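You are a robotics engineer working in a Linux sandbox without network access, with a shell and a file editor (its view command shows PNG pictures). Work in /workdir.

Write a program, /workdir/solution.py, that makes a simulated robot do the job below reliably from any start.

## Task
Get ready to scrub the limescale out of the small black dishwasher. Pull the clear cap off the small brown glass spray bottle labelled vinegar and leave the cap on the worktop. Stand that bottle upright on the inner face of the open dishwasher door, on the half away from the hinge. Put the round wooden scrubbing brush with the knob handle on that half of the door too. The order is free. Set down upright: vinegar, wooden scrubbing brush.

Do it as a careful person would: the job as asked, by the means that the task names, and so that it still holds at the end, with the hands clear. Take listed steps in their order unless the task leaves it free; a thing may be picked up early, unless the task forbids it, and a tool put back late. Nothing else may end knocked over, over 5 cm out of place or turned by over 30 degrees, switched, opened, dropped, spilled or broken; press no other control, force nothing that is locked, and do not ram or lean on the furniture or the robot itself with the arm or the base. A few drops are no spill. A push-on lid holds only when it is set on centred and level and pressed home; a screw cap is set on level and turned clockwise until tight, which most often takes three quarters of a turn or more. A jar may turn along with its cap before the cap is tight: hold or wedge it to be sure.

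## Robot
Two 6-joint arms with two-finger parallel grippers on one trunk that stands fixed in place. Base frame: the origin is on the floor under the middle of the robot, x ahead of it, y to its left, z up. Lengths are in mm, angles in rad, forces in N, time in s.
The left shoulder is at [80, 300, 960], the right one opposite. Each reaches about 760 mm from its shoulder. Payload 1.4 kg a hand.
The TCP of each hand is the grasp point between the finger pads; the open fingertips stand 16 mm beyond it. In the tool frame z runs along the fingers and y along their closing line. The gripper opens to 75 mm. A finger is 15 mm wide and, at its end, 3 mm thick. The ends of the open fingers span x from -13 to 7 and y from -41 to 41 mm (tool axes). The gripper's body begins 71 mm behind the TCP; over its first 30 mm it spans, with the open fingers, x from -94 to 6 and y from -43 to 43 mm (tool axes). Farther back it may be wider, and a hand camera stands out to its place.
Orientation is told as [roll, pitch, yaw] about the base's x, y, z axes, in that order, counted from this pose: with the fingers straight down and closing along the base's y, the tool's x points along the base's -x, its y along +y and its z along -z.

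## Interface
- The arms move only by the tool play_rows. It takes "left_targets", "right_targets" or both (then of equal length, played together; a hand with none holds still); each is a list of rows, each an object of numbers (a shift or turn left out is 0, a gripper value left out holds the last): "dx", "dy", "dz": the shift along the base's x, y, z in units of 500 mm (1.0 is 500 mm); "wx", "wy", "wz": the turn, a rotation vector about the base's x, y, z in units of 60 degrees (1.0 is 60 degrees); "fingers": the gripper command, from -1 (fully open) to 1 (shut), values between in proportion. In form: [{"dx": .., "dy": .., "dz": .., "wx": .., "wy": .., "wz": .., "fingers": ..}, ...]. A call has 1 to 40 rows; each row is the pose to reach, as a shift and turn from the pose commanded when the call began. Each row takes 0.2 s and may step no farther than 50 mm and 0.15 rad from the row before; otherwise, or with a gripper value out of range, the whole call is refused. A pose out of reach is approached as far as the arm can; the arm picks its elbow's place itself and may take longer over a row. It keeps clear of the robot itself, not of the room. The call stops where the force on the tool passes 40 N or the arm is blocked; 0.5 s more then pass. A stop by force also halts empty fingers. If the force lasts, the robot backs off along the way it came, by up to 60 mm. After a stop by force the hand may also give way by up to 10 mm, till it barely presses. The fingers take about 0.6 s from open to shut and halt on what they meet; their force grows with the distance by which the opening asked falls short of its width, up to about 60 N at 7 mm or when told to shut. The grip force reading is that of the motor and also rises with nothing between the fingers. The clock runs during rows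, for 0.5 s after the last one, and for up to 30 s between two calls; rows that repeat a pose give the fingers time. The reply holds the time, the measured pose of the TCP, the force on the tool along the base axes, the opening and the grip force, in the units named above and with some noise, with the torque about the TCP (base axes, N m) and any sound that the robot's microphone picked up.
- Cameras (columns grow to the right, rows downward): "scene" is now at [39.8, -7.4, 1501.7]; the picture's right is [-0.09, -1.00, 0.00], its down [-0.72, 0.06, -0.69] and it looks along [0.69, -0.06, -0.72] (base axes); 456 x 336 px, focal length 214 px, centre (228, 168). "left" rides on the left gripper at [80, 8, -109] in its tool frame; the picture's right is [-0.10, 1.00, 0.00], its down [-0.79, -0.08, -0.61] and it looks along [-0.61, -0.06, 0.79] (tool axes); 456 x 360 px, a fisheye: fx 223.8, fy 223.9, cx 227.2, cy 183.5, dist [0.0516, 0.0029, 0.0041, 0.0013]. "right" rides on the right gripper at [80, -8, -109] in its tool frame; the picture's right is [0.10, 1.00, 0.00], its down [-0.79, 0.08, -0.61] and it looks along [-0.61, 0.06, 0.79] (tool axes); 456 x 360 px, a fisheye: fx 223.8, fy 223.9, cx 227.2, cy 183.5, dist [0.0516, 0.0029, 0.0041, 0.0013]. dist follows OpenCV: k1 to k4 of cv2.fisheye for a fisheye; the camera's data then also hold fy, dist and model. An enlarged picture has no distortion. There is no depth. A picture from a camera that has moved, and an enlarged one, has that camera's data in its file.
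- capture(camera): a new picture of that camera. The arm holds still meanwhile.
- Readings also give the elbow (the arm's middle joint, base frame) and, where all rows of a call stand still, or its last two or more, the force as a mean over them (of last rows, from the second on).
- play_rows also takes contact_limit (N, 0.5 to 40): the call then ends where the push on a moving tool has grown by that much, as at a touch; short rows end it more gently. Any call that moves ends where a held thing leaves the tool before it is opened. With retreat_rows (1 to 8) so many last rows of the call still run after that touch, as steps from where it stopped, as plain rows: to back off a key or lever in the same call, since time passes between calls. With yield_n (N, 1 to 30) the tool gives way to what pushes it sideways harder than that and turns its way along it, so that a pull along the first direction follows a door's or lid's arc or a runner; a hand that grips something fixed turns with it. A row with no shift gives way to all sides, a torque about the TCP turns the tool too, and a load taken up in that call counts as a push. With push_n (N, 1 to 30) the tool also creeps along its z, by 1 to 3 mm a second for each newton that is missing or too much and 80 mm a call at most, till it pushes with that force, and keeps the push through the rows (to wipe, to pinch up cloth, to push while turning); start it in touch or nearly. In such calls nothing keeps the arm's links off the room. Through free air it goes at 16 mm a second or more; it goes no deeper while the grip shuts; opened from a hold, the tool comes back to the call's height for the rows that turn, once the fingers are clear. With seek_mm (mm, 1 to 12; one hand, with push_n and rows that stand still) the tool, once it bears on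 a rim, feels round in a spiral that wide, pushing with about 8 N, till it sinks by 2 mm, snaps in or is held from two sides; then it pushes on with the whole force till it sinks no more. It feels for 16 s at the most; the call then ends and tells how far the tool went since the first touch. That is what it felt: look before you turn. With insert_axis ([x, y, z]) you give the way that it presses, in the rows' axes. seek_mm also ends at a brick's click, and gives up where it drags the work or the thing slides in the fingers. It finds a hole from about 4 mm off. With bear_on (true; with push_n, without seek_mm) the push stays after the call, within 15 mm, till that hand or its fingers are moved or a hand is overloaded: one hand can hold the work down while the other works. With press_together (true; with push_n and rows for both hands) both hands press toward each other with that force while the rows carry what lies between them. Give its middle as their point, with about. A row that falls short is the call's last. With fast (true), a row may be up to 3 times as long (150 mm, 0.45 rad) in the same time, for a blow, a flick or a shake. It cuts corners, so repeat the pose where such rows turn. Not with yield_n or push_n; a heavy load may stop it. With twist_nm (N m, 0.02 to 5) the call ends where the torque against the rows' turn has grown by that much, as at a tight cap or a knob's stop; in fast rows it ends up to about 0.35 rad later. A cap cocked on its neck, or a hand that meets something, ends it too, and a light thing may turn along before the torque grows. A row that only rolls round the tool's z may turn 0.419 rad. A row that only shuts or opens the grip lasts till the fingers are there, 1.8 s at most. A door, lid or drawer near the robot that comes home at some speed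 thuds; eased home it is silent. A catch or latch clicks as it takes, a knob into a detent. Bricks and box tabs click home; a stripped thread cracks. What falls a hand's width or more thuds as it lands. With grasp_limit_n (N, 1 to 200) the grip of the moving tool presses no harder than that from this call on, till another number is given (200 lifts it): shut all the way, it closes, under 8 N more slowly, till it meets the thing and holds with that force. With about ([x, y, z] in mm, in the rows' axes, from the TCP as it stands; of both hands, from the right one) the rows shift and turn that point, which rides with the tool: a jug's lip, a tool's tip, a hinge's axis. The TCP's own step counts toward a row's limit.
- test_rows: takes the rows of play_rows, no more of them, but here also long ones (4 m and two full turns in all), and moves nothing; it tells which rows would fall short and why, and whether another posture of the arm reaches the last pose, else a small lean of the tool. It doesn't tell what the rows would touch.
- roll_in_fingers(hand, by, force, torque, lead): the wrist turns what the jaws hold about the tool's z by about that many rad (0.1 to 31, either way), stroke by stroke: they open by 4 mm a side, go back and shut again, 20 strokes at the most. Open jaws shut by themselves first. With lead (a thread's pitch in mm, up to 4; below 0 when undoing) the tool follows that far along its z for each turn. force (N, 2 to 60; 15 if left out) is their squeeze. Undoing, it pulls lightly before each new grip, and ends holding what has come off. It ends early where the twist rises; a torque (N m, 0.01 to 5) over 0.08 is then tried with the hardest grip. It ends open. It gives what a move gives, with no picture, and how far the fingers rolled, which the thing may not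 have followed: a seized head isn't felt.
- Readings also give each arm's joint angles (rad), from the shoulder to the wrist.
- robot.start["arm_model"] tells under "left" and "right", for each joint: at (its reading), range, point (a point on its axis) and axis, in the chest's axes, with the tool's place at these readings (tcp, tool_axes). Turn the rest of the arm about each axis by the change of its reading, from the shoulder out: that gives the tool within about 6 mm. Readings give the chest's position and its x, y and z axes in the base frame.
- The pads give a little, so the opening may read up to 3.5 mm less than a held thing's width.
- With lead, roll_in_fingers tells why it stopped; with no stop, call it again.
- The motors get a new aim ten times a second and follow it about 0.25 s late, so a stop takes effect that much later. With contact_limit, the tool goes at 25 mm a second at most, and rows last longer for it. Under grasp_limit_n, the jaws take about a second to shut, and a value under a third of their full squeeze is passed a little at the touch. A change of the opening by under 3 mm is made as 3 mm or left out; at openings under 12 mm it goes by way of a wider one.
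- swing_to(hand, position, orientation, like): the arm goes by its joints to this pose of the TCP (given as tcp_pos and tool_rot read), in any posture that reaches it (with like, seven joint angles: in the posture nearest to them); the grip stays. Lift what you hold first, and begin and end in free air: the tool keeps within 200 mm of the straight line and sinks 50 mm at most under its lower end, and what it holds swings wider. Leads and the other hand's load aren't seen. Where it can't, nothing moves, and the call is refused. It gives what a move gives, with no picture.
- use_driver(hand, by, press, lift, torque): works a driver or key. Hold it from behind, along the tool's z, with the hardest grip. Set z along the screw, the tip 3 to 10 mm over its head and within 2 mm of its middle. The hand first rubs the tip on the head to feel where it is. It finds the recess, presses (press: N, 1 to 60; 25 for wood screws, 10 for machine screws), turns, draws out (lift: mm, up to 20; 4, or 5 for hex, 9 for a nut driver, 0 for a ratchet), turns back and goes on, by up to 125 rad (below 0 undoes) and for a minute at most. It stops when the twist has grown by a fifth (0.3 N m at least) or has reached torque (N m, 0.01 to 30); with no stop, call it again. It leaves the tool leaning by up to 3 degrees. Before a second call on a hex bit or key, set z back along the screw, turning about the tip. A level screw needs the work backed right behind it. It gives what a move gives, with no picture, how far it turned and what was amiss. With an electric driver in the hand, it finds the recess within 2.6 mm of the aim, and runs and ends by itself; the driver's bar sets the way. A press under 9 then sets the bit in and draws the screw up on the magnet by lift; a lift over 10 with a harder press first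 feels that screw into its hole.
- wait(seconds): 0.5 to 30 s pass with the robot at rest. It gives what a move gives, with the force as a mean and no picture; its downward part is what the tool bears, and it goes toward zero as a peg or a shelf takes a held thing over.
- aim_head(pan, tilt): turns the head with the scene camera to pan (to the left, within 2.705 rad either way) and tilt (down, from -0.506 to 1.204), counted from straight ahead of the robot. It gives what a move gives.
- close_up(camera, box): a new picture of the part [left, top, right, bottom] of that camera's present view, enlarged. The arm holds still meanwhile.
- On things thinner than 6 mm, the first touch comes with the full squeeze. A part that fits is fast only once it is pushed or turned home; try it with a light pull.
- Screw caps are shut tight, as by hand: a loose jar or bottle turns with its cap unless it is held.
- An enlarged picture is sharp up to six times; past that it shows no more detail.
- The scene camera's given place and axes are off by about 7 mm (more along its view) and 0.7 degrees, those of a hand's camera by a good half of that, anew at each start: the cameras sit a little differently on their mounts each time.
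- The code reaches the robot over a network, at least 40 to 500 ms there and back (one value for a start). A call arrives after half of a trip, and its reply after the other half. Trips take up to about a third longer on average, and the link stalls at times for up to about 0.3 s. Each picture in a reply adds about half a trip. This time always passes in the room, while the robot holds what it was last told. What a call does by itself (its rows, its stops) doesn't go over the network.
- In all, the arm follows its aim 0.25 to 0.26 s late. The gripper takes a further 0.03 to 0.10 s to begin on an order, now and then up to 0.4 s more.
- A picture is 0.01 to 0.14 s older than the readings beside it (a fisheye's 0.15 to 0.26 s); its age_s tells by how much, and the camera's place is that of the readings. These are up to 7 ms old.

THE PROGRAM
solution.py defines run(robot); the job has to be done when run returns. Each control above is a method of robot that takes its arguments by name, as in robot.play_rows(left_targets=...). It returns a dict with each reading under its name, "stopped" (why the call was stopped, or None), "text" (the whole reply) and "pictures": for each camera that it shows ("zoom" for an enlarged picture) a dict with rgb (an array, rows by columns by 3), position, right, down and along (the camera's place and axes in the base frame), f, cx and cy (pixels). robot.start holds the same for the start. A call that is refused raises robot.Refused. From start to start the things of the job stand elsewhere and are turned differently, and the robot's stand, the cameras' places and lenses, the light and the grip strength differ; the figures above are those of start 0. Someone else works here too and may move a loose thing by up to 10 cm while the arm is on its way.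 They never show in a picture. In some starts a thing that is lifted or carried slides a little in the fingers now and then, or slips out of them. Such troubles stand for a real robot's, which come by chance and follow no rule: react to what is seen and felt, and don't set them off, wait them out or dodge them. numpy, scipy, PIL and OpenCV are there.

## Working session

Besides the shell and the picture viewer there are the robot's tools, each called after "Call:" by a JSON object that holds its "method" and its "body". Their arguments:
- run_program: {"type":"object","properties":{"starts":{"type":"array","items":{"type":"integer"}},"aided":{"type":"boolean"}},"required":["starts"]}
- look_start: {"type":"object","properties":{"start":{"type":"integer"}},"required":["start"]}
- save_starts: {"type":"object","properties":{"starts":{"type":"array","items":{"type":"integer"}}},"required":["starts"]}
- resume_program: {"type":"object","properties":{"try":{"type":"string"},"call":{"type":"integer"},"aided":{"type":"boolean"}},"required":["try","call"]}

Start 0 reads:
t: 0.0
left_tcp_pos: [307.1, 298.0, 885.0]
left_tool_rot: [-0.007, -0.007, -0.009]
left_ft_force: [0.2, 0.0, 0.9]
left_ft_torque: [0.02, 0.0, 0.01]
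left_finger_gap: 75.0
left_grasp_force: 0.0
left_joint angles: [0.005, 0.138, 0.0, 2.063, 0.934, 1.564, -0.005]
left_elbow: [115.9, 299.9, 1221.9]
right_tcp_pos: [397.2, -300.5, 884.4]
right_tool_rot: [0.007, 0.0, 0.0]
right_ft_force: [1.0, 0.0, 0.2]
right_ft_torque: [0.02, 0.02, 0.01]
right_finger_gap: 75.0
right_grasp_force: 0.1
right_joint angles: [-0.003, 0.468, 0.0, 1.628, 1.045, 1.564, -0.005]
right_elbow: [199.0, -301.0, 1196.0]
chest position: [-0.1, 0.0, 959.9]
chest axes: [[1.0, 0.0, 0.0], [0.0, 1.0, 0.0], [0.0, 0.0, 1.0]]
head pan, tilt: [-0.087, 0.803]
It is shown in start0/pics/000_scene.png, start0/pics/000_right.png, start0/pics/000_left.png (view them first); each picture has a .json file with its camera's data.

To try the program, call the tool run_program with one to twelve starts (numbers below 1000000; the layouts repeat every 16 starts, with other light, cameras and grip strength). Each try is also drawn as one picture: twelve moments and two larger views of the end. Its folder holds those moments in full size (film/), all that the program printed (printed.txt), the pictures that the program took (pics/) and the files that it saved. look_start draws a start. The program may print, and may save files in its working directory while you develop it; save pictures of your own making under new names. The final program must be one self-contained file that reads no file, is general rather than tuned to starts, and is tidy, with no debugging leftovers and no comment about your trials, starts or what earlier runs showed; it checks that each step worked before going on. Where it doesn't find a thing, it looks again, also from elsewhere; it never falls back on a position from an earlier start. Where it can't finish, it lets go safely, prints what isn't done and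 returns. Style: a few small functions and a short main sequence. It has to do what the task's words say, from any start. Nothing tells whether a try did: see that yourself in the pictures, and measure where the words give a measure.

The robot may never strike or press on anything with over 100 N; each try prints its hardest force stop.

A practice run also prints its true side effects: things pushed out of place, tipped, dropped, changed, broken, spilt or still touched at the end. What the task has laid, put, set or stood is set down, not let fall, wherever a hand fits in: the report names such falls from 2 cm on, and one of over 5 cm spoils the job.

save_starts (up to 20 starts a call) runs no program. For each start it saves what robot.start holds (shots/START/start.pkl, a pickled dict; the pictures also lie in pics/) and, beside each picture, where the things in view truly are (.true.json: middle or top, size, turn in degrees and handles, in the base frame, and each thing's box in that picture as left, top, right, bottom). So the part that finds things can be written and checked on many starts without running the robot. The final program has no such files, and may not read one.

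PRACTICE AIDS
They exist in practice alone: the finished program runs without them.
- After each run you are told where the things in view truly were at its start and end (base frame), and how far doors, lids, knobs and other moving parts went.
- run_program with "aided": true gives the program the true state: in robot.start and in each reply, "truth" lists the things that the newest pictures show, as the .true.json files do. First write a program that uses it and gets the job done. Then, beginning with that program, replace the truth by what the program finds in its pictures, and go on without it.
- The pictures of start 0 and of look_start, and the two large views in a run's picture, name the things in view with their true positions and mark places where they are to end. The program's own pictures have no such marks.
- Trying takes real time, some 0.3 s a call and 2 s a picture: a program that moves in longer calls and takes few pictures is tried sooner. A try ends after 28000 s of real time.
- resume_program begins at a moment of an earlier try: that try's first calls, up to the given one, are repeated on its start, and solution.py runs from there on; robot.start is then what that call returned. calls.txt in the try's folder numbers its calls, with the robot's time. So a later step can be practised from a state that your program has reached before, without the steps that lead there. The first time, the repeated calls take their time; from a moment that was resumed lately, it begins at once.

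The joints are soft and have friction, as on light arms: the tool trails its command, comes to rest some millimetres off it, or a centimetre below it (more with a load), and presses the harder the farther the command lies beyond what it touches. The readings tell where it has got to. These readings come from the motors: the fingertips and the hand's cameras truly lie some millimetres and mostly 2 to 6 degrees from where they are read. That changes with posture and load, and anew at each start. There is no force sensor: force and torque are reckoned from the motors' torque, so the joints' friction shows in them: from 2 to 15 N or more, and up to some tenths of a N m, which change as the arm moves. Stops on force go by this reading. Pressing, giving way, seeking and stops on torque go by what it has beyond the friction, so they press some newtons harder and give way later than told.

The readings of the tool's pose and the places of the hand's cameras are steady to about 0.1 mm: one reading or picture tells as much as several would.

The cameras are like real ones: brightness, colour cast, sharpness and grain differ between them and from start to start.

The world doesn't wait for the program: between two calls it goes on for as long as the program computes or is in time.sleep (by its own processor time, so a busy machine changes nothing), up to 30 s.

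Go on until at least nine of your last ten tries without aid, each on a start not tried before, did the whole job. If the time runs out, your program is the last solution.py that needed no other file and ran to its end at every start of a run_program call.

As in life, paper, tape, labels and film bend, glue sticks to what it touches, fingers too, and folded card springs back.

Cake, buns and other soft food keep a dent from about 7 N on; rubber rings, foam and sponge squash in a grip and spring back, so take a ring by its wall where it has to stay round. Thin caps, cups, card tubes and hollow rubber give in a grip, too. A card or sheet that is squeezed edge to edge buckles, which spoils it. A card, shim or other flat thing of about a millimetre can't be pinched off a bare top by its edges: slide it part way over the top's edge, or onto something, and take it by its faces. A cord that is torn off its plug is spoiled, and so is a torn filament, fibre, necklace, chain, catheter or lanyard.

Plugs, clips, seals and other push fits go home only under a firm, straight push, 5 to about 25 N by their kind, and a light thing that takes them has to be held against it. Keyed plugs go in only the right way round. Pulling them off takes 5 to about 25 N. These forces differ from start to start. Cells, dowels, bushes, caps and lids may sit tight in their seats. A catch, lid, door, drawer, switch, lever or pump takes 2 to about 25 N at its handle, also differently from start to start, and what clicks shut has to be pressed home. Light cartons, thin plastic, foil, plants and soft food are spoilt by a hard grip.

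```bash
cd /workdir; ls -laR . | head -50; cat start0/pics/*.json; nproc; python3 -c "import cv2, scipy, numpy; print(cv2.__version__, scipy.__version__, numpy.__version__)"; pip list 2>/dev/null
```

```text
.:
total 16
drwxr-xr-x  4 agent agent 4096 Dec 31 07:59 .
drwxr-xr-x 22 root  root  4096 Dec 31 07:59 ..
drwxr-xr-x  2 agent agent 4096 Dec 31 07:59 pics
drwxr-xr-x  3 agent agent 4096 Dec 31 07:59 start0

./pics:
total 8
drwxr-xr-x 2 agent agent 4096 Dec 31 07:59 .
drwxr-xr-x 4 agent agent 4096 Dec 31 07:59 ..

./start0:
total 12
drwxr-xr-x 3 agent agent 4096 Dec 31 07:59 .
drwxr-xr-x 4 agent agent 4096 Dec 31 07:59 ..
drwxr-xr-x 2 agent agent 4096 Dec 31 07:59 pics

./start0/pics:
total 752
drwxr-xr-x 2 agent agent   4096 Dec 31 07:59 .
drwxr-xr-x 3 agent agent   4096 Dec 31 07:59 ..
-rw-r--r-- 1 agent agent    272 Jan  1  1970 000_left.json
-rw-r--r-- 1 agent agent 240903 Jan  1  1970 000_left.png
-rw-r--r-- 1 agent agent    271 Jan  1  1970 000_right.json
-rw-r--r-- 1 agent agent 257493 Jan  1  1970 000_right.png
-rw-r--r-- 1 agent agent    195 Jan  1  1970 000_scene.json
-rw-r--r-- 1 agent agent 247072 Jan  1  1970 000_scene.png
{"position": [225.8, 307.8, 992.5], "right": [0.1066, 0.9943, -0.0043], "down": [0.7822, -0.0812, 0.6177], "along": [0.6139, -0.0693, -0.7863], "f": 223.8, "cx": 227.2, "cy": 183.5, "fy": 223.9, "dist": [0.0516, 0.0029, 0.0041, 0.0013], "model": "fisheye", "age_s": 0.187}{"position": [316.7, -309.0, 994.0], "right": [-0.0977, 0.9952, 0.0075], "down": [0.7871, 0.0727, 0.6125], "along": [0.6091, 0.0658, -0.7904], "f": 223.8, "cx": 227.2, "cy": 183.5, "fy": 223.9, "dist": [0.0516, 0.0029, 0.0041, 0.0013], "model": "fisheye", "age_s": 0.198}{"position": [39.8, -7.4, 1501.7], "right": [-0.0867, -0.9962, 0.0], "down": [-0.7171, 0.0624, -0.6942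], "along": [0.6915, -0.0602, -0.7198], "f": 214.0, "cx": 228.0, "cy": 168.0, "age_s": 0.032}2
4.12.0 1.16.1 2.3.5
```

View /workdir/start0/pics/000_scene.png

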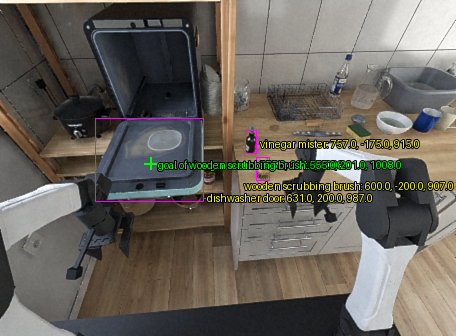

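View /workdir/start0/pics/000_right.png

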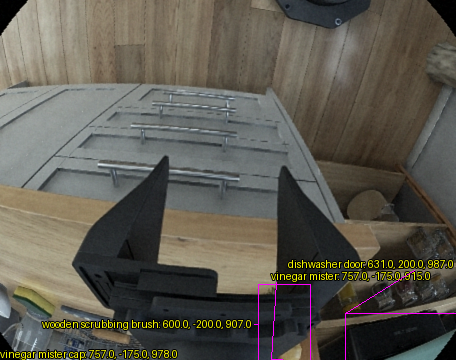

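View /workdir/start0/pics/000_left.png

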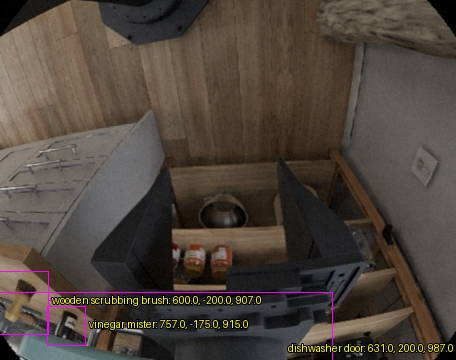

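Call:
{"method": "save_starts", "body": {"starts": [0,1,2,3,4,5,6,7,8,9,10,11,12,13,14,15]}}

```text
shots/0: start.pkl, pics/000_scene.true.json, pics/000_right.true.json, pics/000_left.true.json
shots/1: start.pkl, pics/000_scene.true.json, pics/000_right.true.json, pics/000_left.true.json
shots/2: start.pkl, pics/000_scene.true.json, pics/000_right.true.json, pics/000_left.true.json
shots/3: start.pkl, pics/000_scene.true.json, pics/000_right.true.json, pics/000_left.true.json
shots/4: start.pkl, pics/000_scene.true.json, pics/000_right.true.json, pics/000_left.true.json
shots/5: start.pkl, pics/000_scene.true.json, pics/000_right.true.json, pics/000_left.true.json
shots/6: start.pkl, pics/000_scene.true.json, pics/000_right.true.json, pics/000_left.true.json
shots/7: start.pkl, pics/000_scene.true.json, pics/000_right.true.json, pics/000_left.true.json
shots/8: start.pkl, pics/000_scene.true.json, pics/000_right.true.json, pics/000_left.true.json
shots/9: start.pkl, pics/000_scene.true.json, pics/000_right.true.json, pics/000_left.true.json
shots/10: start.pkl, pics/000_scene.true.json, pics/000_right.true.json, pics/000_left.true.json
shots/11: start.pkl, pics/000_scene.true.json, pics/000_right.true.json, pics/000_left.true.json
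shots/12: start.pkl, pics/000_scene.true.json, pics/000_right.true.json, pics/000_left.true.json
shots/13: start.pkl, pics/000_scene.true.json, pics/000_right.true.json, pics/000_left.true.json
shots/14: start.pkl, pics/000_scene.true.json, pics/000_right.true.json, pics/000_left.true.json
shots/15: start.pkl, pics/000_scene.true.json, pics/000_right.true.json, pics/000_left.true.json
```

Call:
{"method": "look_start", "body": {"start": 1}}

```text
t: 0.0
left_tcp_pos: [309.0, 302.6, 885.6]
left_tool_rot: [0.005, -0.016, 0.0]
left_ft_force: [0.9, 0.3, -0.7]
left_ft_torque: [0.0, -0.02, -0.03]
left_finger_gap: 75.1
left_grasp_force: 0.0
left_joint angles: [-0.005, 0.136, 0.0, 2.061, 0.929, 1.576, -0.005]
left_elbow: [116.0, 300.0, 1222.1]
right_tcp_pos: [398.3, -300.8, 884.5]
right_tool_rot: [0.007, -0.005, 0.0]
right_ft_force: [0.1, 0.1, -0.3]
right_ft_torque: [0.02, -0.01, -0.02]
right_finger_gap: 75.1
right_grasp_force: 0.1
right_joint angles: [-0.005, 0.468, 0.0, 1.628, 1.04, 1.564, -0.003]
right_elbow: [199.0, -301.0, 1195.9]
chest position: [-0.2, -0.1, 960.1]
chest axes: [[1.0, 0.0, 0.0], [0.0, 1.0, 0.0], [0.0, 0.0, 1.0]]
head pan, tilt: [0.253, 0.831]
pictures: runs/002_start1/pics/000_scene.png, runs/002_start1/pics/000_right.png, runs/002_start1/pics/000_left.png
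```

```bash
cd /workdir; cat shots/0/pics/000_scene.true.json; echo; python3 -c "
import pickle
d=pickle.load(open('shots/0/start.pkl','rb'))
for k,v in d.items():
    if k=='pictures':
        for c,p in v.items(): print(c,{a:(b if a!='rgb' else b.shape) for a,b in p.items()})
    else: print(k,repr(v))
"
python3 -c "
import json
for s in range(16):
    d=json.load(open(f'shots/{s}/pics/000_scene.true.json'))
    print(s)
    for t in (d if isinstance(d,list) else d.get('things',d)): print('  ',t)
"
```

```text
{"time_s": 0.0, "things": [{"name": "vinegar mister", "centre": [757.0, -175.0, 915.0], "size": [46.0, 46.0, 111.0], "yaw": -176.0, "tilt": 0, "foot_top_z": [860.0, 971.0], "box": [245, 130, 256, 153]}, {"name": "open dishwasher door", "top": [555.0, 201.0, 1008.0], "size": [100.0, 220.0], "yaw": 0.0}, {"name": "wooden scrubbing brush", "centre": [600.0, -200.0, 907.0], "size": [49.0, 48.0, 94.0], "yaw": 0.0, "tilt": 0, "foot_top_z": [860.0, 954.0], "box": [256, 157, 269, 180]}, {"name": "dishwasher door", "centre": [631.0, 200.0, 987.0], "handles": [[464.0, 206.0, 939.0]], "moves": "turns", "axis": [0.0, -1.0, 0.0], "pivot": [808.0, 201.0, 982.0], "now": 89.0, "shut_open": [0.0, 89.0], "box": [95, 118, 203, 201]}, {"name": "vinegar mister cap", "centre": [757.0, -175.0, 978.0], "size": [22.0, 22.0, 29.0], "yaw": -176.0, "tilt": 0, "foot_top_z": [964.0, 993.0]}]}
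stopped None
text 't: 0.0\nleft_tcp_pos: [307.1, 298.0, 885.0]\nleft_tool_rot: [-0.007, -0.007, -0.009]\nleft_ft_force: [0.2, 0.0, 0.9]\nleft_ft_torque: [0.02, 0.0, 0.01]\nleft_finger_gap: 75.0\nleft_grasp_force: 0.0\nleft_joint angles: [0.005, 0.138, 0.0, 2.063, 0.934, 1.564, -0.005]\nleft_elbow: [115.9, 299.9, 1221.9]\nright_tcp_pos: [397.2, -300.5, 884.4]\nright_tool_rot: [0.007, 0.0, 0.0]\nright_ft_force: [1.0, 0.0, 0.2]\nright_ft_torque: [0.02, 0.02, 0.01]\nright_finger_gap: 75.0\nright_grasp_force: 0.1\nright_joint angles: [-0.003, 0.468, 0.0, 1.628, 1.045, 1.564, -0.005]\nright_elbow: [199.0, -301.0, 1196.0]\nchest position: [-0.1, 0.0, 959.9]\nchest axes: [[1.0, 0.0, 0.0], [0.0, 1.0, 0.0], [0.0, 0.0, 1.0]]\nhead pan, tilt: [-0.087, 0.803]'
t 0.0
left_tcp_pos [307.1, 298.0, 885.0]
left_tool_rot [-0.007, -0.007, -0.009]
left_ft_force [0.2, 0.0, 0.9]
left_ft_torque [0.02, 0.0, 0.01]
left_finger_gap 75.0
left_grasp_force 0.0
left_joint angles [0.005, 0.138, 0.0, 2.063, 0.934, 1.564, -0.005]
left_elbow [115.9, 299.9, 1221.9]
right_tcp_pos [397.2, -300.5, 884.4]
right_tool_rot [0.007, 0.0, 0.0]
right_ft_force [1.0, 0.0, 0.2]
right_ft_torque [0.02, 0.02, 0.01]
right_finger_gap 75.0
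right_grasp_force 0.1
right_joint angles [-0.003, 0.468, 0.0, 1.628, 1.045, 1.564, -0.005]
right_elbow [199.0, -301.0, 1196.0]
chest position [-0.1, 0.0, 959.9]
chest axes [[1.0, 0.0, 0.0], [0.0, 1.0, 0.0], [0.0, 0.0, 1.0]]
head pan, tilt [-0.087, 0.803]
scene {'position': array([  39.8,   -7.4, 1501.7]), 'right': array([-0.0867, -0.9962,  0.    ]), 'down': array([-0.7171,  0.0624, -0.6942]), 'along': array([ 0.6915, -0.0602, -0.7198]), 'f': 214.0, 'cx': 228.0, 'cy': 168.0, 'age_s': 0.032, 'rgb': (336, 456, 3)}
right {'position': array([ 316.7, -309. ,  994. ]), 'right': array([-0.0977,  0.9952,  0.0075]), 'down': array([0.7871, 0.0727, 0.6125]), 'along': array([ 0.6091,  0.0658, -0.7904]), 'f': 223.8, 'cx': 227.2, 'cy': 183.5, 'fy': 223.9, 'dist': array([0.0516, 0.0029, 0.0041, 0.0013]), 'model': 'fisheye', 'age_s': 0.198, 'rgb': (360, 456, 3)}
left {'position': array([225.8, 307.8, 992.5]), 'right': array([ 0.1066,  0.9943, -0.0043]), 'down': array([ 0.7822, -0.0812,  0.6177]), 'along': array([ 0.6139, -0.0693, -0.7863]), 'f': 223.8, 'cx': 227.2, 'cy': 183.5, 'fy': 223.9, 'dist': array([0.0516, 0.0029, 0.0041, 0.0013]), 'model': 'fisheye', 'age_s': 0.187, 'rgb': (360, 456, 3)}
arm_model {'left': {'at': [0.00471, 0.13736, 0.0, 2.06368, 0.9334, 1.56434, -0.00436], 'range': [[-2.58309, 3.01942], [-1.53589, 2.05949], [0.0, 0.0], [0.03491, 3.05433], [-1.53589, 1.53589], [0.03491, 3.10669], [-2.05949, 2.05949]], 'point': [[60.0, 300.0, -40.9], [80.0, 299.9, 0.0], [80.0, 299.9, 0.0], [116.1, 299.7, 261.5], [349.4, 298.6, 165.6], [389.5, 298.4, 91.9], [350.2, 298.4, 56.3]], 'axis': [[0.0, 0.0, -1.0], [0.0047, 1.0, 0.0], [0.0, 0.0, 0.0], [0.0047, 1.0, 0.0], [0.0047, 1.0, 0.0], [1.0, -0.0047, 0.0071], [-0.007, 0.0065, 1.0]], 'slides': [False, False, False, False, False, False, False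], 'tcp': [307.1, 298.0, -75.0], 'tool_axes': [[-0.9999, 0.0092, -0.0071], [0.0092, 0.9999, -0.0064], [0.007, -0.0065, -1.0]]}, 'right': {'at': [-0.00419, 0.46705, 0.0, 1.62909, 1.04493, 1.56434, -0.00454], 'range': [[-2.58309, 3.01942], [-1.53589, 2.05949], [0.0, 0.0], [0.03491, 3.05433], [-1.53589, 1.53589], [0.03491, 3.10669], [-2.05949, 2.05949]], 'point': [[60.0, -300.0, -40.9], [80.0, -300.1, 0.0], [80.0, -300.1, 0.0], [198.9, -300.6, 235.7], [440.9, -301.6, 164.8], [480.5, -301.8, 90.8], [441.0, -301.4, 55.5]], 'axis': [[0.0, 0.0, 1.0], [0.0042, 1.0, 0.0], [0.0, 0.0, 0.0], [0.0042, 1.0, 0.0], [0.0042, 1.0, 0.0], [-1.0, 0.0042, -0.0005], [0.0005, 0.0065, -1.0]], 'slides': [False, False, False, False, False, False, False], 'tcp': [397.0, -300.5, -75.6], 'tool_axes': [[-1.0, -0.0002, -0.0005], [-0.0002, 1.0, 0.0065], [0.0005, 0.0065, -1.0]]}}
0
   {'name': 'vinegar mister', 'centre': [757.0, -175.0, 915.0], 'size': [46.0, 46.0, 111.0], 'yaw': -176.0, 'tilt': 0, 'foot_top_z': [860.0, 971.0], 'box': [245, 130, 256, 153]}
   {'name': 'open dishwasher door', 'top': [555.0, 201.0, 1008.0], 'size': [100.0, 220.0], 'yaw': 0.0}
   {'name': 'wooden scrubbing brush', 'centre': [600.0, -200.0, 907.0], 'size': [49.0, 48.0, 94.0], 'yaw': 0.0, 'tilt': 0, 'foot_top_z': [860.0, 954.0], 'box': [256, 157, 269, 180]}
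   {'name': 'dishwasher door', 'centre': [631.0, 200.0, 987.0], 'handles': [[464.0, 206.0, 939.0]], 'moves': 'turns', 'axis': [0.0, -1.0, 0.0], 'pivot': [808.0, 201.0, 982.0], 'now': 89.0, 'shut_open': [0.0, 89.0], 'box': [95, 118, 203, 201]}
   {'name': 'vinegar mister cap', 'centre': [757.0, -175.0, 978.0], 'size': [22.0, 22.0, 29.0], 'yaw': -176.0, 'tilt': 0, 'foot_top_z': [964.0, 993.0]}
1
   {'name': 'vinegar mister', 'centre': [651.0, -243.0, 915.0], 'size': [46.0, 46.0, 111.0], 'yaw': 86.0, 'tilt': 0, 'foot_top_z': [860.0, 971.0], 'box': [321, 156, 340, 181]}
   {'name': 'open dishwasher door', 'top': [555.0, 251.0, 1008.0], 'size': [100.0, 220.0], 'yaw': 0.0}
   {'name': 'wooden scrubbing brush', 'centre': [600.0, -150.0, 907.0], 'size': [49.0, 48.0, 94.0], 'yaw': 0.0, 'tilt': 0, 'foot_top_z': [860.0, 954.0], 'box': [297, 164, 314, 187]}
   {'name': 'vinegar mister cap', 'centre': [651.0, -243.0, 978.0], 'size': [22.0, 22.0, 29.0], 'yaw': 86.0, 'tilt': 0, 'foot_top_z': [964.0, 993.0]}
   {'name': 'vinegar mister button', 'centre': [651.0, -243.0, 981.0], 'handles': [[651.0, -243.0, 987.0]], 'moves': 'slides', 'axis': [0.0, 0.0, -1.0], 'now': -0.0, 'shut_open': [0.0, 4.0]}
   {'name': 'dishwasher door', 'centre': [631.0, 250.0, 987.0], 'handles': [[464.0, 256.0, 939.0]], 'moves': 'turns', 'axis': [0.0, -1.0, 0.0], 'pivot': [808.0, 251.0, 982.0], 'now': 89.0, 'shut_open': [0.0, 89.0], 'box': [155, 103, 257, 181]}
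2
   {'name': 'vinegar mister', 'centre': [681.0, -214.0, 915.0], 'size': [46.0, 46.0, 111.0], 'yaw': -37.0, 'tilt': 0, 'foot_top_z': [860.0, 971.0], 'box': [293, 176, 307, 198]}
   {'name': 'open dishwasher door', 'top': [555.0, 201.0, 1008.0], 'size': [100.0, 220.0], 'yaw': 0.0}
   {'name': 'wooden scrubbing brush', 'centre': [600.0, -200.0, 907.0], 'size': [49.0, 48.0, 94.0], 'yaw': 0.0, 'tilt': 0, 'foot_top_z': [860.0, 954.0], 'box': [291, 192, 306, 214]}
   {'name': 'dishwasher door', 'centre': [631.0, 200.0, 987.0], 'handles': [[464.0, 206.0, 939.0]], 'moves': 'turns', 'axis': [0.0, -1.0, 0.0], 'pivot': [808.0, 201.0, 982.0], 'now': 89.0, 'shut_open': [0.0, 89.0], 'box': [150, 140, 247, 215]}
3
   {'name': 'vinegar mister', 'centre': [657.0, -323.0, 915.0], 'size': [46.0, 46.0, 111.0], 'yaw': 118.0, 'tilt': 0, 'foot_top_z': [860.0, 971.0], 'box': [276, 207, 289, 232]}
   {'name': 'open dishwasher door', 'top': [605.0, 151.0, 1008.0], 'size': [100.0, 220.0], 'yaw': 0.0}
   {'name': 'wooden scrubbing brush', 'centre': [650.0, -250.0, 907.0], 'size': [49.0, 48.0, 94.0], 'yaw': 0.0, 'tilt': 0, 'foot_top_z': [860.0, 954.0], 'box': [259, 212, 271, 237]}
   {'name': 'vinegar mister cap', 'centre': [657.0, -323.0, 978.0], 'size': [22.0, 22.0, 29.0], 'yaw': 118.0, 'tilt': 0, 'foot_top_z': [964.0, 993.0]}
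   {'name': 'vinegar mister button', 'centre': [657.0, -323.0, 981.0], 'handles': [[657.0, -323.0, 987.0]], 'moves': 'slides', 'axis': [0.0, 0.0, -1.0], 'now': -0.0, 'shut_open': [0.0, 4.0]}
   {'name': 'dishwasher door', 'centre': [681.0, 150.0, 987.0], 'handles': [[514.0, 156.0, 939.0]], 'moves': 'turns', 'axis': [0.0, -1.0, 0.0], 'pivot': [858.0, 151.0, 982.0], 'now': 89.0, 'shut_open': [0.0, 89.0], 'box': [87, 176, 207, 266]}
4
   {'name': 'vinegar mister', 'centre': [742.0, -309.0, 915.0], 'size': [46.0, 46.0, 111.0], 'yaw': -51.0, 'tilt': 0, 'foot_top_z': [860.0, 971.0], 'box': [322, 120, 340, 144]}
   {'name': 'open dishwasher door', 'top': [555.0, 201.0, 1008.0], 'size': [100.0, 220.0], 'yaw': 0.0}
   {'name': 'wooden scrubbing brush', 'centre': [600.0, -200.0, 907.0], 'size': [49.0, 48.0, 94.0], 'yaw': 0.0, 'tilt': 0, 'foot_top_z': [860.0, 954.0], 'box': [297, 144, 315, 167]}
   {'name': 'dishwasher door', 'centre': [631.0, 200.0, 987.0], 'handles': [[464.0, 206.0, 939.0]], 'moves': 'turns', 'axis': [0.0, -1.0, 0.0], 'pivot': [808.0, 201.0, 982.0], 'now': 89.0, 'shut_open': [0.0, 89.0], 'box': [154, 88, 255, 167]}
   {'name': 'vinegar mister cap', 'centre': [742.0, -309.0, 978.0], 'size': [22.0, 22.0, 29.0], 'yaw': -51.0, 'tilt': 0, 'foot_top_z': [964.0, 993.0]}
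   {'name': 'vinegar mister button', 'centre': [742.0, -309.0, 981.0], 'handles': [[742.0, -309.0, 987.0]], 'moves': 'slides', 'axis': [0.0, 0.0, -1.0], 'now': -0.0, 'shut_open': [0.0, 4.0]}
5
   {'name': 'vinegar mister', 'centre': [654.0, -128.0, 915.0], 'size': [46.0, 46.0, 111.0], 'yaw': -27.0, 'tilt': 0, 'foot_top_z': [860.0, 971.0], 'box': [255, 133, 266, 154]}
   {'name': 'open dishwasher door', 'top': [555.0, 201.0, 1008.0], 'size': [100.0, 220.0], 'yaw': 0.0}
   {'name': 'wooden scrubbing brush', 'centre': [600.0, -200.0, 907.0], 'size': [49.0, 48.0, 94.0], 'yaw': 0.0, 'tilt': 0, 'foot_top_z': [860.0, 954.0], 'box': [270, 144, 282, 163]}
   {'name': 'vinegar mister cap', 'centre': [654.0, -128.0, 978.0], 'size': [22.0, 22.0, 29.0], 'yaw': -27.0, 'tilt': 0, 'foot_top_z': [964.0, 993.0]}
   {'name': 'vinegar mister button', 'centre': [654.0, -128.0, 981.0], 'handles': [[654.0, -128.0, 987.0]], 'moves': 'slides', 'axis': [0.0, 0.0, -1.0], 'now': -0.0, 'shut_open': [0.0, 4.0]}
   {'name': 'dishwasher door', 'centre': [631.0, 200.0, 987.0], 'handles': [[464.0, 206.0, 939.0]], 'moves': 'turns', 'axis': [0.0, -1.0, 0.0], 'pivot': [808.0, 201.0, 982.0], 'now': 89.0, 'shut_open': [0.0, 89.0], 'box': [142, 105, 229, 171]}
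6
   {'name': 'vinegar mister', 'centre': [664.0, -227.0, 915.0], 'size': [46.0, 46.0, 111.0], 'yaw': -86.0, 'tilt': 0, 'foot_top_z': [860.0, 971.0], 'box': [261, 131, 274, 156]}
   {'name': 'open dishwasher door', 'top': [555.0, 201.0, 1008.0], 'size': [100.0, 220.0], 'yaw': 0.0}
   {'name': 'wooden scrubbing brush', 'centre': [600.0, -200.0, 907.0], 'size': [49.0, 48.0, 94.0], 'yaw': 0.0, 'tilt': 0, 'foot_top_z': [860.0, 954.0], 'box': [256, 145, 269, 169]}
   {'name': 'vinegar mister cap', 'centre': [664.0, -227.0, 978.0], 'size': [22.0, 22.0, 29.0], 'yaw': -86.0, 'tilt': 0, 'foot_top_z': [964.0, 993.0]}
   {'name': 'vinegar mister button', 'centre': [664.0, -227.0, 981.0], 'handles': [[664.0, -227.0, 987.0]], 'moves': 'slides', 'axis': [0.0, 0.0, -1.0], 'now': -0.0, 'shut_open': [0.0, 4.0]}
   {'name': 'dishwasher door', 'centre': [631.0, 200.0, 987.0], 'handles': [[464.0, 206.0, 939.0]], 'moves': 'turns', 'axis': [0.0, -1.0, 0.0], 'pivot': [808.0, 201.0, 982.0], 'now': 89.0, 'shut_open': [0.0, 89.0], 'box': [94, 105, 203, 191]}
7
   {'name': 'vinegar mister', 'centre': [626.0, -129.0, 915.0], 'size': [46.0, 46.0, 111.0], 'yaw': 115.0, 'tilt': 0, 'foot_top_z': [860.0, 971.0], 'box': [306, 151, 324, 179]}
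   {'name': 'open dishwasher door', 'top': [505.0, 201.0, 1008.0], 'size': [100.0, 220.0], 'yaw': 0.0}
   {'name': 'wooden scrubbing brush', 'centre': [550.0, -200.0, 907.0], 'size': [49.0, 48.0, 94.0], 'yaw': 0.0, 'tilt': 0, 'foot_top_z': [860.0, 954.0], 'box': [326, 175, 348, 202]}
   {'name': 'vinegar mister cap', 'centre': [626.0, -129.0, 978.0], 'size': [22.0, 22.0, 29.0], 'yaw': 115.0, 'tilt': 0, 'foot_top_z': [964.0, 993.0], 'box': [317, 145, 326, 156]}
   {'name': 'vinegar mister button', 'centre': [626.0, -129.0, 981.0], 'handles': [[626.0, -129.0, 987.0]], 'moves': 'slides', 'axis': [0.0, 0.0, -1.0], 'now': -0.0, 'shut_open': [0.0, 4.0]}
   {'name': 'dishwasher door', 'centre': [581.0, 200.0, 987.0], 'handles': [[414.0, 206.0, 939.0]], 'moves': 'turns', 'axis': [0.0, -1.0, 0.0], 'pivot': [758.0, 201.0, 982.0], 'now': 89.0, 'shut_open': [0.0, 89.0], 'box': [146, 99, 277, 198]}
   {'name': 'herbs jar clip', 'centre': [762.0, 416.0, 787.0], 'handles': [[759.0, 414.0, 768.0]], 'moves': 'turns', 'axis': [-0.34, 0.94, 0.0], 'pivot': [767.0, 417.0, 810.0], 'now': -0.0, 'shut_open': [0.0, 80.0]}
   {'name': 'turmeric jar clip', 'centre': [766.0, 493.0, 787.0], 'handles': [[762.0, 491.0, 768.0]], 'moves': 'turns', 'axis': [-0.5, 0.87, 0.0], 'pivot': [770.0, 496.0, 810.0], 'now': -0.0, 'shut_open': [0.0, 80.0]}
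   {'name': 'chilli jar clip', 'centre': [769.0, 303.0, 787.0], 'handles': [[766.0, 301.0, 768.0]], 'moves': 'turns', 'axis': [-0.64, 0.77, 0.0], 'pivot': [773.0, 307.0, 810.0], 'now': -0.0, 'shut_open': [0.0, 80.0]}
   {'name': 'top kitchen unit drawer', 'centre': [773.0, -375.0, 733.0], 'handles': [[443.0, -375.0, 751.0]], 'moves': 'slides', 'axis': [-1.0, 0.0, 0.0], 'now': 0.0, 'shut_open': [0.0, 655.0], 'box': [297, 224, 456, 269]}
   {'name': 'herbs jar lid', 'centre': [800.0, 429.0, 809.0], 'handles': [[777.0, 421.0, 808.0]], 'moves': 'turns', 'axis': [-0.34, 0.94, 0.0], 'pivot': [831.0, 440.0, 804.0], 'now': -0.0, 'shut_open': [0.0, 150.0]}
   {'name': 'chilli jar lid', 'centre': [800.0, 329.0, 809.0], 'handles': [[780.0, 313.0, 808.0]], 'moves': 'turns', 'axis': [-0.64, 0.77, 0.0], 'pivot': [824.0, 350.0, 804.0], 'now': -0.0, 'shut_open': [0.0, 150.0]}
   {'name': 'herbs jar', 'centre': [796.0, 428.0, 766.0], 'size': [56.0, 65.0, 72.0], 'yaw': -70.0, 'tilt': 0, 'foot_top_z': [730.0, 802.0]}
   {'name': 'turmeric jar lid', 'centre': [801.0, 513.0, 809.0], 'handles': [[779.0, 501.0, 808.0]], 'moves': 'turns', 'axis': [-0.5, 0.87, 0.0], 'pivot': [828.0, 529.0, 804.0], 'now': -0.0, 'shut_open': [0.0, 150.0]}
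   {'name': 'chilli jar', 'centre': [796.0, 327.0, 766.0], 'size': [56.0, 65.0, 72.0], 'yaw': -50.0, 'tilt': 0, 'foot_top_z': [730.0, 802.0]}
   {'name': 'pepper jar clip', 'centre': [768.0, 209.0, 787.0], 'handles': [[765.0, 207.0, 768.0]], 'moves': 'turns', 'axis': [-0.5, 0.87, 0.0], 'pivot': [772.0, 211.0, 810.0], 'now': -0.0, 'shut_open': [0.0, 80.0]}
8
   {'name': 'vinegar mister', 'centre': [618.0, -141.0, 915.0], 'size': [46.0, 46.0, 111.0], 'yaw': -117.0, 'tilt': 0, 'foot_top_z': [860.0, 971.0], 'box': [302, 163, 318, 186]}
   {'name': 'open dishwasher door', 'top': [455.0, 301.0, 1008.0], 'size': [100.0, 220.0], 'yaw': 0.0}
   {'name': 'wooden scrubbing brush', 'centre': [500.0, -100.0, 907.0], 'size': [49.0, 48.0, 94.0], 'yaw': 0.0, 'tilt': 0, 'foot_top_z': [860.0, 954.0], 'box': [288, 185, 306, 208]}
   {'name': 'vinegar mister cap', 'centre': [618.0, -141.0, 978.0], 'size': [22.0, 22.0, 29.0], 'yaw': -117.0, 'tilt': 0, 'foot_top_z': [964.0, 993.0]}
   {'name': 'vinegar mister button', 'centre': [618.0, -141.0, 981.0], 'handles': [[618.0, -141.0, 987.0]], 'moves': 'slides', 'axis': [0.0, 0.0, -1.0], 'now': -0.0, 'shut_open': [0.0, 4.0]}
   {'name': 'dishwasher door', 'centre': [531.0, 300.0, 987.0], 'handles': [[364.0, 306.0, 939.0]], 'moves': 'turns', 'axis': [0.0, -1.0, 0.0], 'pivot': [708.0, 301.0, 982.0], 'now': 89.0, 'shut_open': [0.0, 89.0], 'box': [137, 118, 252, 202]}
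   {'name': 'top kitchen unit drawer', 'centre': [723.0, -275.0, 733.0], 'handles': [[393.0, -275.0, 751.0]], 'moves': 'slides', 'axis': [-1.0, 0.0, 0.0], 'now': 0.0, 'shut_open': [0.0, 655.0], 'box': [267, 226, 404, 269]}
   {'name': 'spray arm', 'centre': [745.0, -420.0, 868.0], 'size': [244.0, 40.0, 17.0], 'yaw': 84.0, 'tilt': 0, 'foot_top_z': [860.0, 877.0], 'box': [344, 165, 374, 177]}
   {'name': 'second kitchen unit drawer', 'centre': [723.0, -275.0, 600.0], 'handles': [[393.0, -275.0, 617.0]], 'moves': 'slides', 'axis': [-1.0, 0.0, 0.0], 'now': 0.0, 'shut_open': [0.0, 655.0], 'box': [263, 230, 393, 278]}
   {'name': 'nail brush', 'centre': [815.0, -430.0, 877.0], 'size': [95.0, 36.0, 34.0], 'yaw': 88.0, 'tilt': 0, 'foot_top_z': [860.0, 894.0], 'box': [363, 156, 389, 168]}
9
   {'name': 'vinegar mister', 'centre': [630.0, -84.0, 915.0], 'size': [46.0, 46.0, 111.0], 'yaw': -161.0, 'tilt': 0, 'foot_top_z': [860.0, 971.0], 'box': [285, 164, 301, 189]}
   {'name': 'open dishwasher door', 'top': [555.0, 251.0, 1008.0], 'size': [100.0, 220.0], 'yaw': 0.0}
   {'name': 'wooden scrubbing brush', 'centre': [600.0, -150.0, 907.0], 'size': [49.0, 48.0, 94.0], 'yaw': 0.0, 'tilt': 0, 'foot_top_z': [860.0, 954.0], 'box': [301, 175, 319, 199]}
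   {'name': 'vinegar mister cap', 'centre': [630.0, -84.0, 978.0], 'size': [22.0, 22.0, 29.0], 'yaw': -161.0, 'tilt': 0, 'foot_top_z': [964.0, 993.0]}
   {'name': 'vinegar mister button', 'centre': [630.0, -84.0, 981.0], 'handles': [[630.0, -84.0, 987.0]], 'moves': 'slides', 'axis': [0.0, 0.0, -1.0], 'now': -0.0, 'shut_open': [0.0, 4.0]}
   {'name': 'dishwasher door', 'centre': [631.0, 250.0, 987.0], 'handles': [[464.0, 256.0, 939.0]], 'moves': 'turns', 'axis': [0.0, -1.0, 0.0], 'pivot': [808.0, 251.0, 982.0], 'now': 89.0, 'shut_open': [0.0, 89.0], 'box': [154, 113, 260, 193]}
10
   {'name': 'vinegar mister', 'centre': [756.0, -61.0, 915.0], 'size': [46.0, 46.0, 111.0], 'yaw': -134.0, 'tilt': 0, 'foot_top_z': [860.0, 971.0], 'box': [303, 157, 319, 182]}
   {'name': 'open dishwasher door', 'top': [455.0, 301.0, 1008.0], 'size': [100.0, 220.0], 'yaw': 0.0}
   {'name': 'wooden scrubbing brush', 'centre': [500.0, -100.0, 907.0], 'size': [49.0, 48.0, 94.0], 'yaw': 0.0, 'tilt': 0, 'foot_top_z': [860.0, 954.0], 'box': [306, 213, 326, 239]}
   {'name': 'dishwasher door', 'centre': [531.0, 300.0, 987.0], 'handles': [[364.0, 306.0, 939.0]], 'moves': 'turns', 'axis': [0.0, -1.0, 0.0], 'pivot': [708.0, 301.0, 982.0], 'now': 89.0, 'shut_open': [0.0, 89.0], 'box': [137, 133, 264, 229]}
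   {'name': 'top kitchen unit drawer', 'centre': [723.0, -275.0, 733.0], 'handles': [[393.0, -275.0, 751.0]], 'moves': 'slides', 'axis': [-1.0, 0.0, 0.0], 'now': 0.0, 'shut_open': [0.0, 655.0], 'box': [280, 259, 448, 320]}
   {'name': 'spray arm', 'centre': [745.0, -420.0, 868.0], 'size': [244.0, 40.0, 17.0], 'yaw': 84.0, 'tilt': 0, 'foot_top_z': [860.0, 877.0], 'box': [371, 190, 408, 204]}
   {'name': 'second kitchen unit drawer', 'centre': [723.0, -275.0, 600.0], 'handles': [[393.0, -275.0, 617.0]], 'moves': 'slides', 'axis': [-1.0, 0.0, 0.0], 'now': 0.0, 'shut_open': [0.0, 655.0], 'box': [276, 263, 436, 329]}
   {'name': 'nail brush', 'centre': [815.0, -430.0, 877.0], 'size': [95.0, 36.0, 34.0], 'yaw': 88.0, 'tilt': 0, 'foot_top_z': [860.0, 894.0], 'box': [394, 180, 425, 195]}
   {'name': 'vinegar mister cap', 'centre': [756.0, -61.0, 978.0], 'size': [22.0, 22.0, 29.0], 'yaw': -134.0, 'tilt': 0, 'foot_top_z': [964.0, 993.0]}
   {'name': 'vinegar mister button', 'centre': [756.0, -61.0, 981.0], 'handles': [[756.0, -61.0, 987.0]], 'moves': 'slides', 'axis': [0.0, 0.0, -1.0], 'now': -0.0, 'shut_open': [0.0, 4.0]}
11
   {'name': 'vinegar mister', 'centre': [549.0, -177.0, 915.0], 'size': [46.0, 46.0, 111.0], 'yaw': -2.0, 'tilt': 0, 'foot_top_z': [860.0, 971.0], 'box': [315, 209, 333, 232]}
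   {'name': 'open dishwasher door', 'top': [455.0, 301.0, 1008.0], 'size': [100.0, 220.0], 'yaw': 0.0}
   {'name': 'wooden scrubbing brush', 'centre': [500.0, -100.0, 907.0], 'size': [49.0, 48.0, 94.0], 'yaw': 0.0, 'tilt': 0, 'foot_top_z': [860.0, 954.0], 'box': [294, 214, 311, 236]}
   {'name': 'vinegar mister cap', 'centre': [549.0, -177.0, 978.0], 'size': [22.0, 22.0, 29.0], 'yaw': -2.0, 'tilt': 0, 'foot_top_z': [964.0, 993.0]}
   {'name': 'vinegar mister button', 'centre': [549.0, -177.0, 981.0], 'handles': [[549.0, -177.0, 987.0]], 'moves': 'slides', 'axis': [0.0, 0.0, -1.0], 'now': -0.0, 'shut_open': [0.0, 4.0]}
   {'name': 'dishwasher door', 'centre': [531.0, 300.0, 987.0], 'handles': [[364.0, 306.0, 939.0]], 'moves': 'turns', 'axis': [0.0, -1.0, 0.0], 'pivot': [708.0, 301.0, 982.0], 'now': 89.0, 'shut_open': [0.0, 89.0], 'box': [153, 145, 260, 226]}
   {'name': 'top kitchen unit drawer', 'centre': [723.0, -275.0, 733.0], 'handles': [[393.0, -275.0, 751.0]], 'moves': 'slides', 'axis': [-1.0, 0.0, 0.0], 'now': 0.0, 'shut_open': [0.0, 655.0], 'box': [271, 253, 416, 312]}
   {'name': 'spray arm', 'centre': [745.0, -420.0, 868.0], 'size': [244.0, 40.0, 17.0], 'yaw': 84.0, 'tilt': 0, 'foot_top_z': [860.0, 877.0], 'box': [349, 197, 381, 210]}
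   {'name': 'second kitchen unit drawer', 'centre': [723.0, -275.0, 600.0], 'handles': [[393.0, -275.0, 617.0]], 'moves': 'slides', 'axis': [-1.0, 0.0, 0.0], 'now': 0.0, 'shut_open': [0.0, 655.0], 'box': [267, 259, 405, 320]}
   {'name': 'nail brush', 'centre': [815.0, -430.0, 877.0], 'size': [95.0, 36.0, 34.0], 'yaw': 88.0, 'tilt': 0, 'foot_top_z': [860.0, 894.0], 'box': [368, 189, 395, 203]}
12
   {'name': 'vinegar mister', 'centre': [758.0, -261.0, 915.0], 'size': [46.0, 46.0, 111.0], 'yaw': -136.0, 'tilt': 0, 'foot_top_z': [860.0, 971.0], 'box': [282, 169, 296, 194]}
   {'name': 'open dishwasher door', 'top': [555.0, 201.0, 1008.0], 'size': [100.0, 220.0], 'yaw': 0.0}
   {'name': 'wooden scrubbing brush', 'centre': [600.0, -200.0, 907.0], 'size': [49.0, 48.0, 94.0], 'yaw': 0.0, 'tilt': 0, 'foot_top_z': [860.0, 954.0], 'box': [274, 200, 289, 227]}
   {'name': 'dishwasher door', 'centre': [631.0, 200.0, 987.0], 'handles': [[464.0, 206.0, 939.0]], 'moves': 'turns', 'axis': [0.0, -1.0, 0.0], 'pivot': [808.0, 201.0, 982.0], 'now': 89.0, 'shut_open': [0.0, 89.0], 'box': [97, 155, 216, 244]}
13
   {'name': 'vinegar mister', 'centre': [567.0, -274.0, 915.0], 'size': [46.0, 46.0, 111.0], 'yaw': 101.0, 'tilt': 0, 'foot_top_z': [860.0, 971.0], 'box': [268, 131, 281, 153]}
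   {'name': 'open dishwasher door', 'top': [505.0, 201.0, 1008.0], 'size': [100.0, 220.0], 'yaw': 0.0}
   {'name': 'wooden scrubbing brush', 'centre': [550.0, -200.0, 907.0], 'size': [49.0, 48.0, 94.0], 'yaw': 0.0, 'tilt': 0, 'foot_top_z': [860.0, 954.0], 'box': [252, 137, 264, 159]}
   {'name': 'dishwasher door', 'centre': [581.0, 200.0, 987.0], 'handles': [[414.0, 206.0, 939.0]], 'moves': 'turns', 'axis': [0.0, -1.0, 0.0], 'pivot': [758.0, 201.0, 982.0], 'now': 89.0, 'shut_open': [0.0, 89.0], 'box': [96, 101, 203, 186]}
   {'name': 'top kitchen unit drawer', 'centre': [773.0, -375.0, 733.0], 'handles': [[443.0, -375.0, 751.0]], 'moves': 'slides', 'axis': [-1.0, 0.0, 0.0], 'now': 0.0, 'shut_open': [0.0, 655.0], 'box': [241, 171, 342, 190]}
14
   {'name': 'vinegar mister', 'centre': [669.0, -316.0, 915.0], 'size': [46.0, 46.0, 111.0], 'yaw': 23.0, 'tilt': 0, 'foot_top_z': [860.0, 971.0], 'box': [269, 95, 282, 122]}
   {'name': 'open dishwasher door', 'top': [555.0, 151.0, 1008.0], 'size': [100.0, 220.0], 'yaw': 0.0}
   {'name': 'wooden scrubbing brush', 'centre': [600.0, -250.0, 907.0], 'size': [49.0, 48.0, 94.0], 'yaw': 0.0, 'tilt': 0, 'foot_top_z': [860.0, 954.0], 'box': [256, 112, 270, 137]}
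   {'name': 'vinegar mister cap', 'centre': [669.0, -316.0, 978.0], 'size': [22.0, 22.0, 29.0], 'yaw': 23.0, 'tilt': 0, 'foot_top_z': [964.0, 993.0]}
   {'name': 'vinegar mister button', 'centre': [669.0, -316.0, 981.0], 'handles': [[669.0, -316.0, 987.0]], 'moves': 'slides', 'axis': [0.0, 0.0, -1.0], 'now': -0.0, 'shut_open': [0.0, 4.0]}
   {'name': 'dishwasher door', 'centre': [631.0, 150.0, 987.0], 'handles': [[464.0, 156.0, 939.0]], 'moves': 'turns', 'axis': [0.0, -1.0, 0.0], 'pivot': [808.0, 151.0, 982.0], 'now': 89.0, 'shut_open': [0.0, 89.0], 'box': [84, 73, 204, 168]}
15
   {'name': 'vinegar mister', 'centre': [620.0, -229.0, 915.0], 'size': [46.0, 46.0, 111.0], 'yaw': -12.0, 'tilt': 0, 'foot_top_z': [860.0, 971.0], 'box': [265, 195, 277, 217]}
   {'name': 'open dishwasher door', 'top': [555.0, 251.0, 1008.0], 'size': [100.0, 220.0], 'yaw': 0.0}
   {'name': 'wooden scrubbing brush', 'centre': [600.0, -150.0, 907.0], 'size': [49.0, 48.0, 94.0], 'yaw': 0.0, 'tilt': 0, 'foot_top_z': [860.0, 954.0], 'box': [248, 201, 260, 222]}
   {'name': 'vinegar mister cap', 'centre': [620.0, -229.0, 978.0], 'size': [22.0, 22.0, 29.0], 'yaw': -12.0, 'tilt': 0, 'foot_top_z': [964.0, 993.0]}
   {'name': 'vinegar mister button', 'centre': [620.0, -229.0, 981.0], 'handles': [[620.0, -229.0, 987.0]], 'moves': 'slides', 'axis': [0.0, 0.0, -1.0], 'now': -0.0, 'shut_open': [0.0, 4.0]}
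   {'name': 'dishwasher door', 'centre': [631.0, 250.0, 987.0], 'handles': [[464.0, 256.0, 939.0]], 'moves': 'turns', 'axis': [0.0, -1.0, 0.0], 'pivot': [808.0, 251.0, 982.0], 'now': 89.0, 'shut_open': [0.0, 89.0], 'box': [99, 167, 201, 243]}
```

```bash
cd /workdir; mkdir -p tmp; python3 -c "
import pickle,cv2,numpy as np
ims=[pickle.load(open(f'shots/{s}/start.pkl','rb'))['pictures']['scene']['rgb'] for s in range(16)]
for k in range(4):
    a=[cv2.resize(np.array(i),None,fx=2,fy=2,interpolation=cv2.INTER_CUBIC) for i in ims[4*k:4*k+4]]
    m=np.vstack([np.hstack(a[:2]),np.hstack(a[2:])])
    cv2.imwrite(f'tmp/m{k}.png',m[...,::-1])
"
```

```text
(no output)
```

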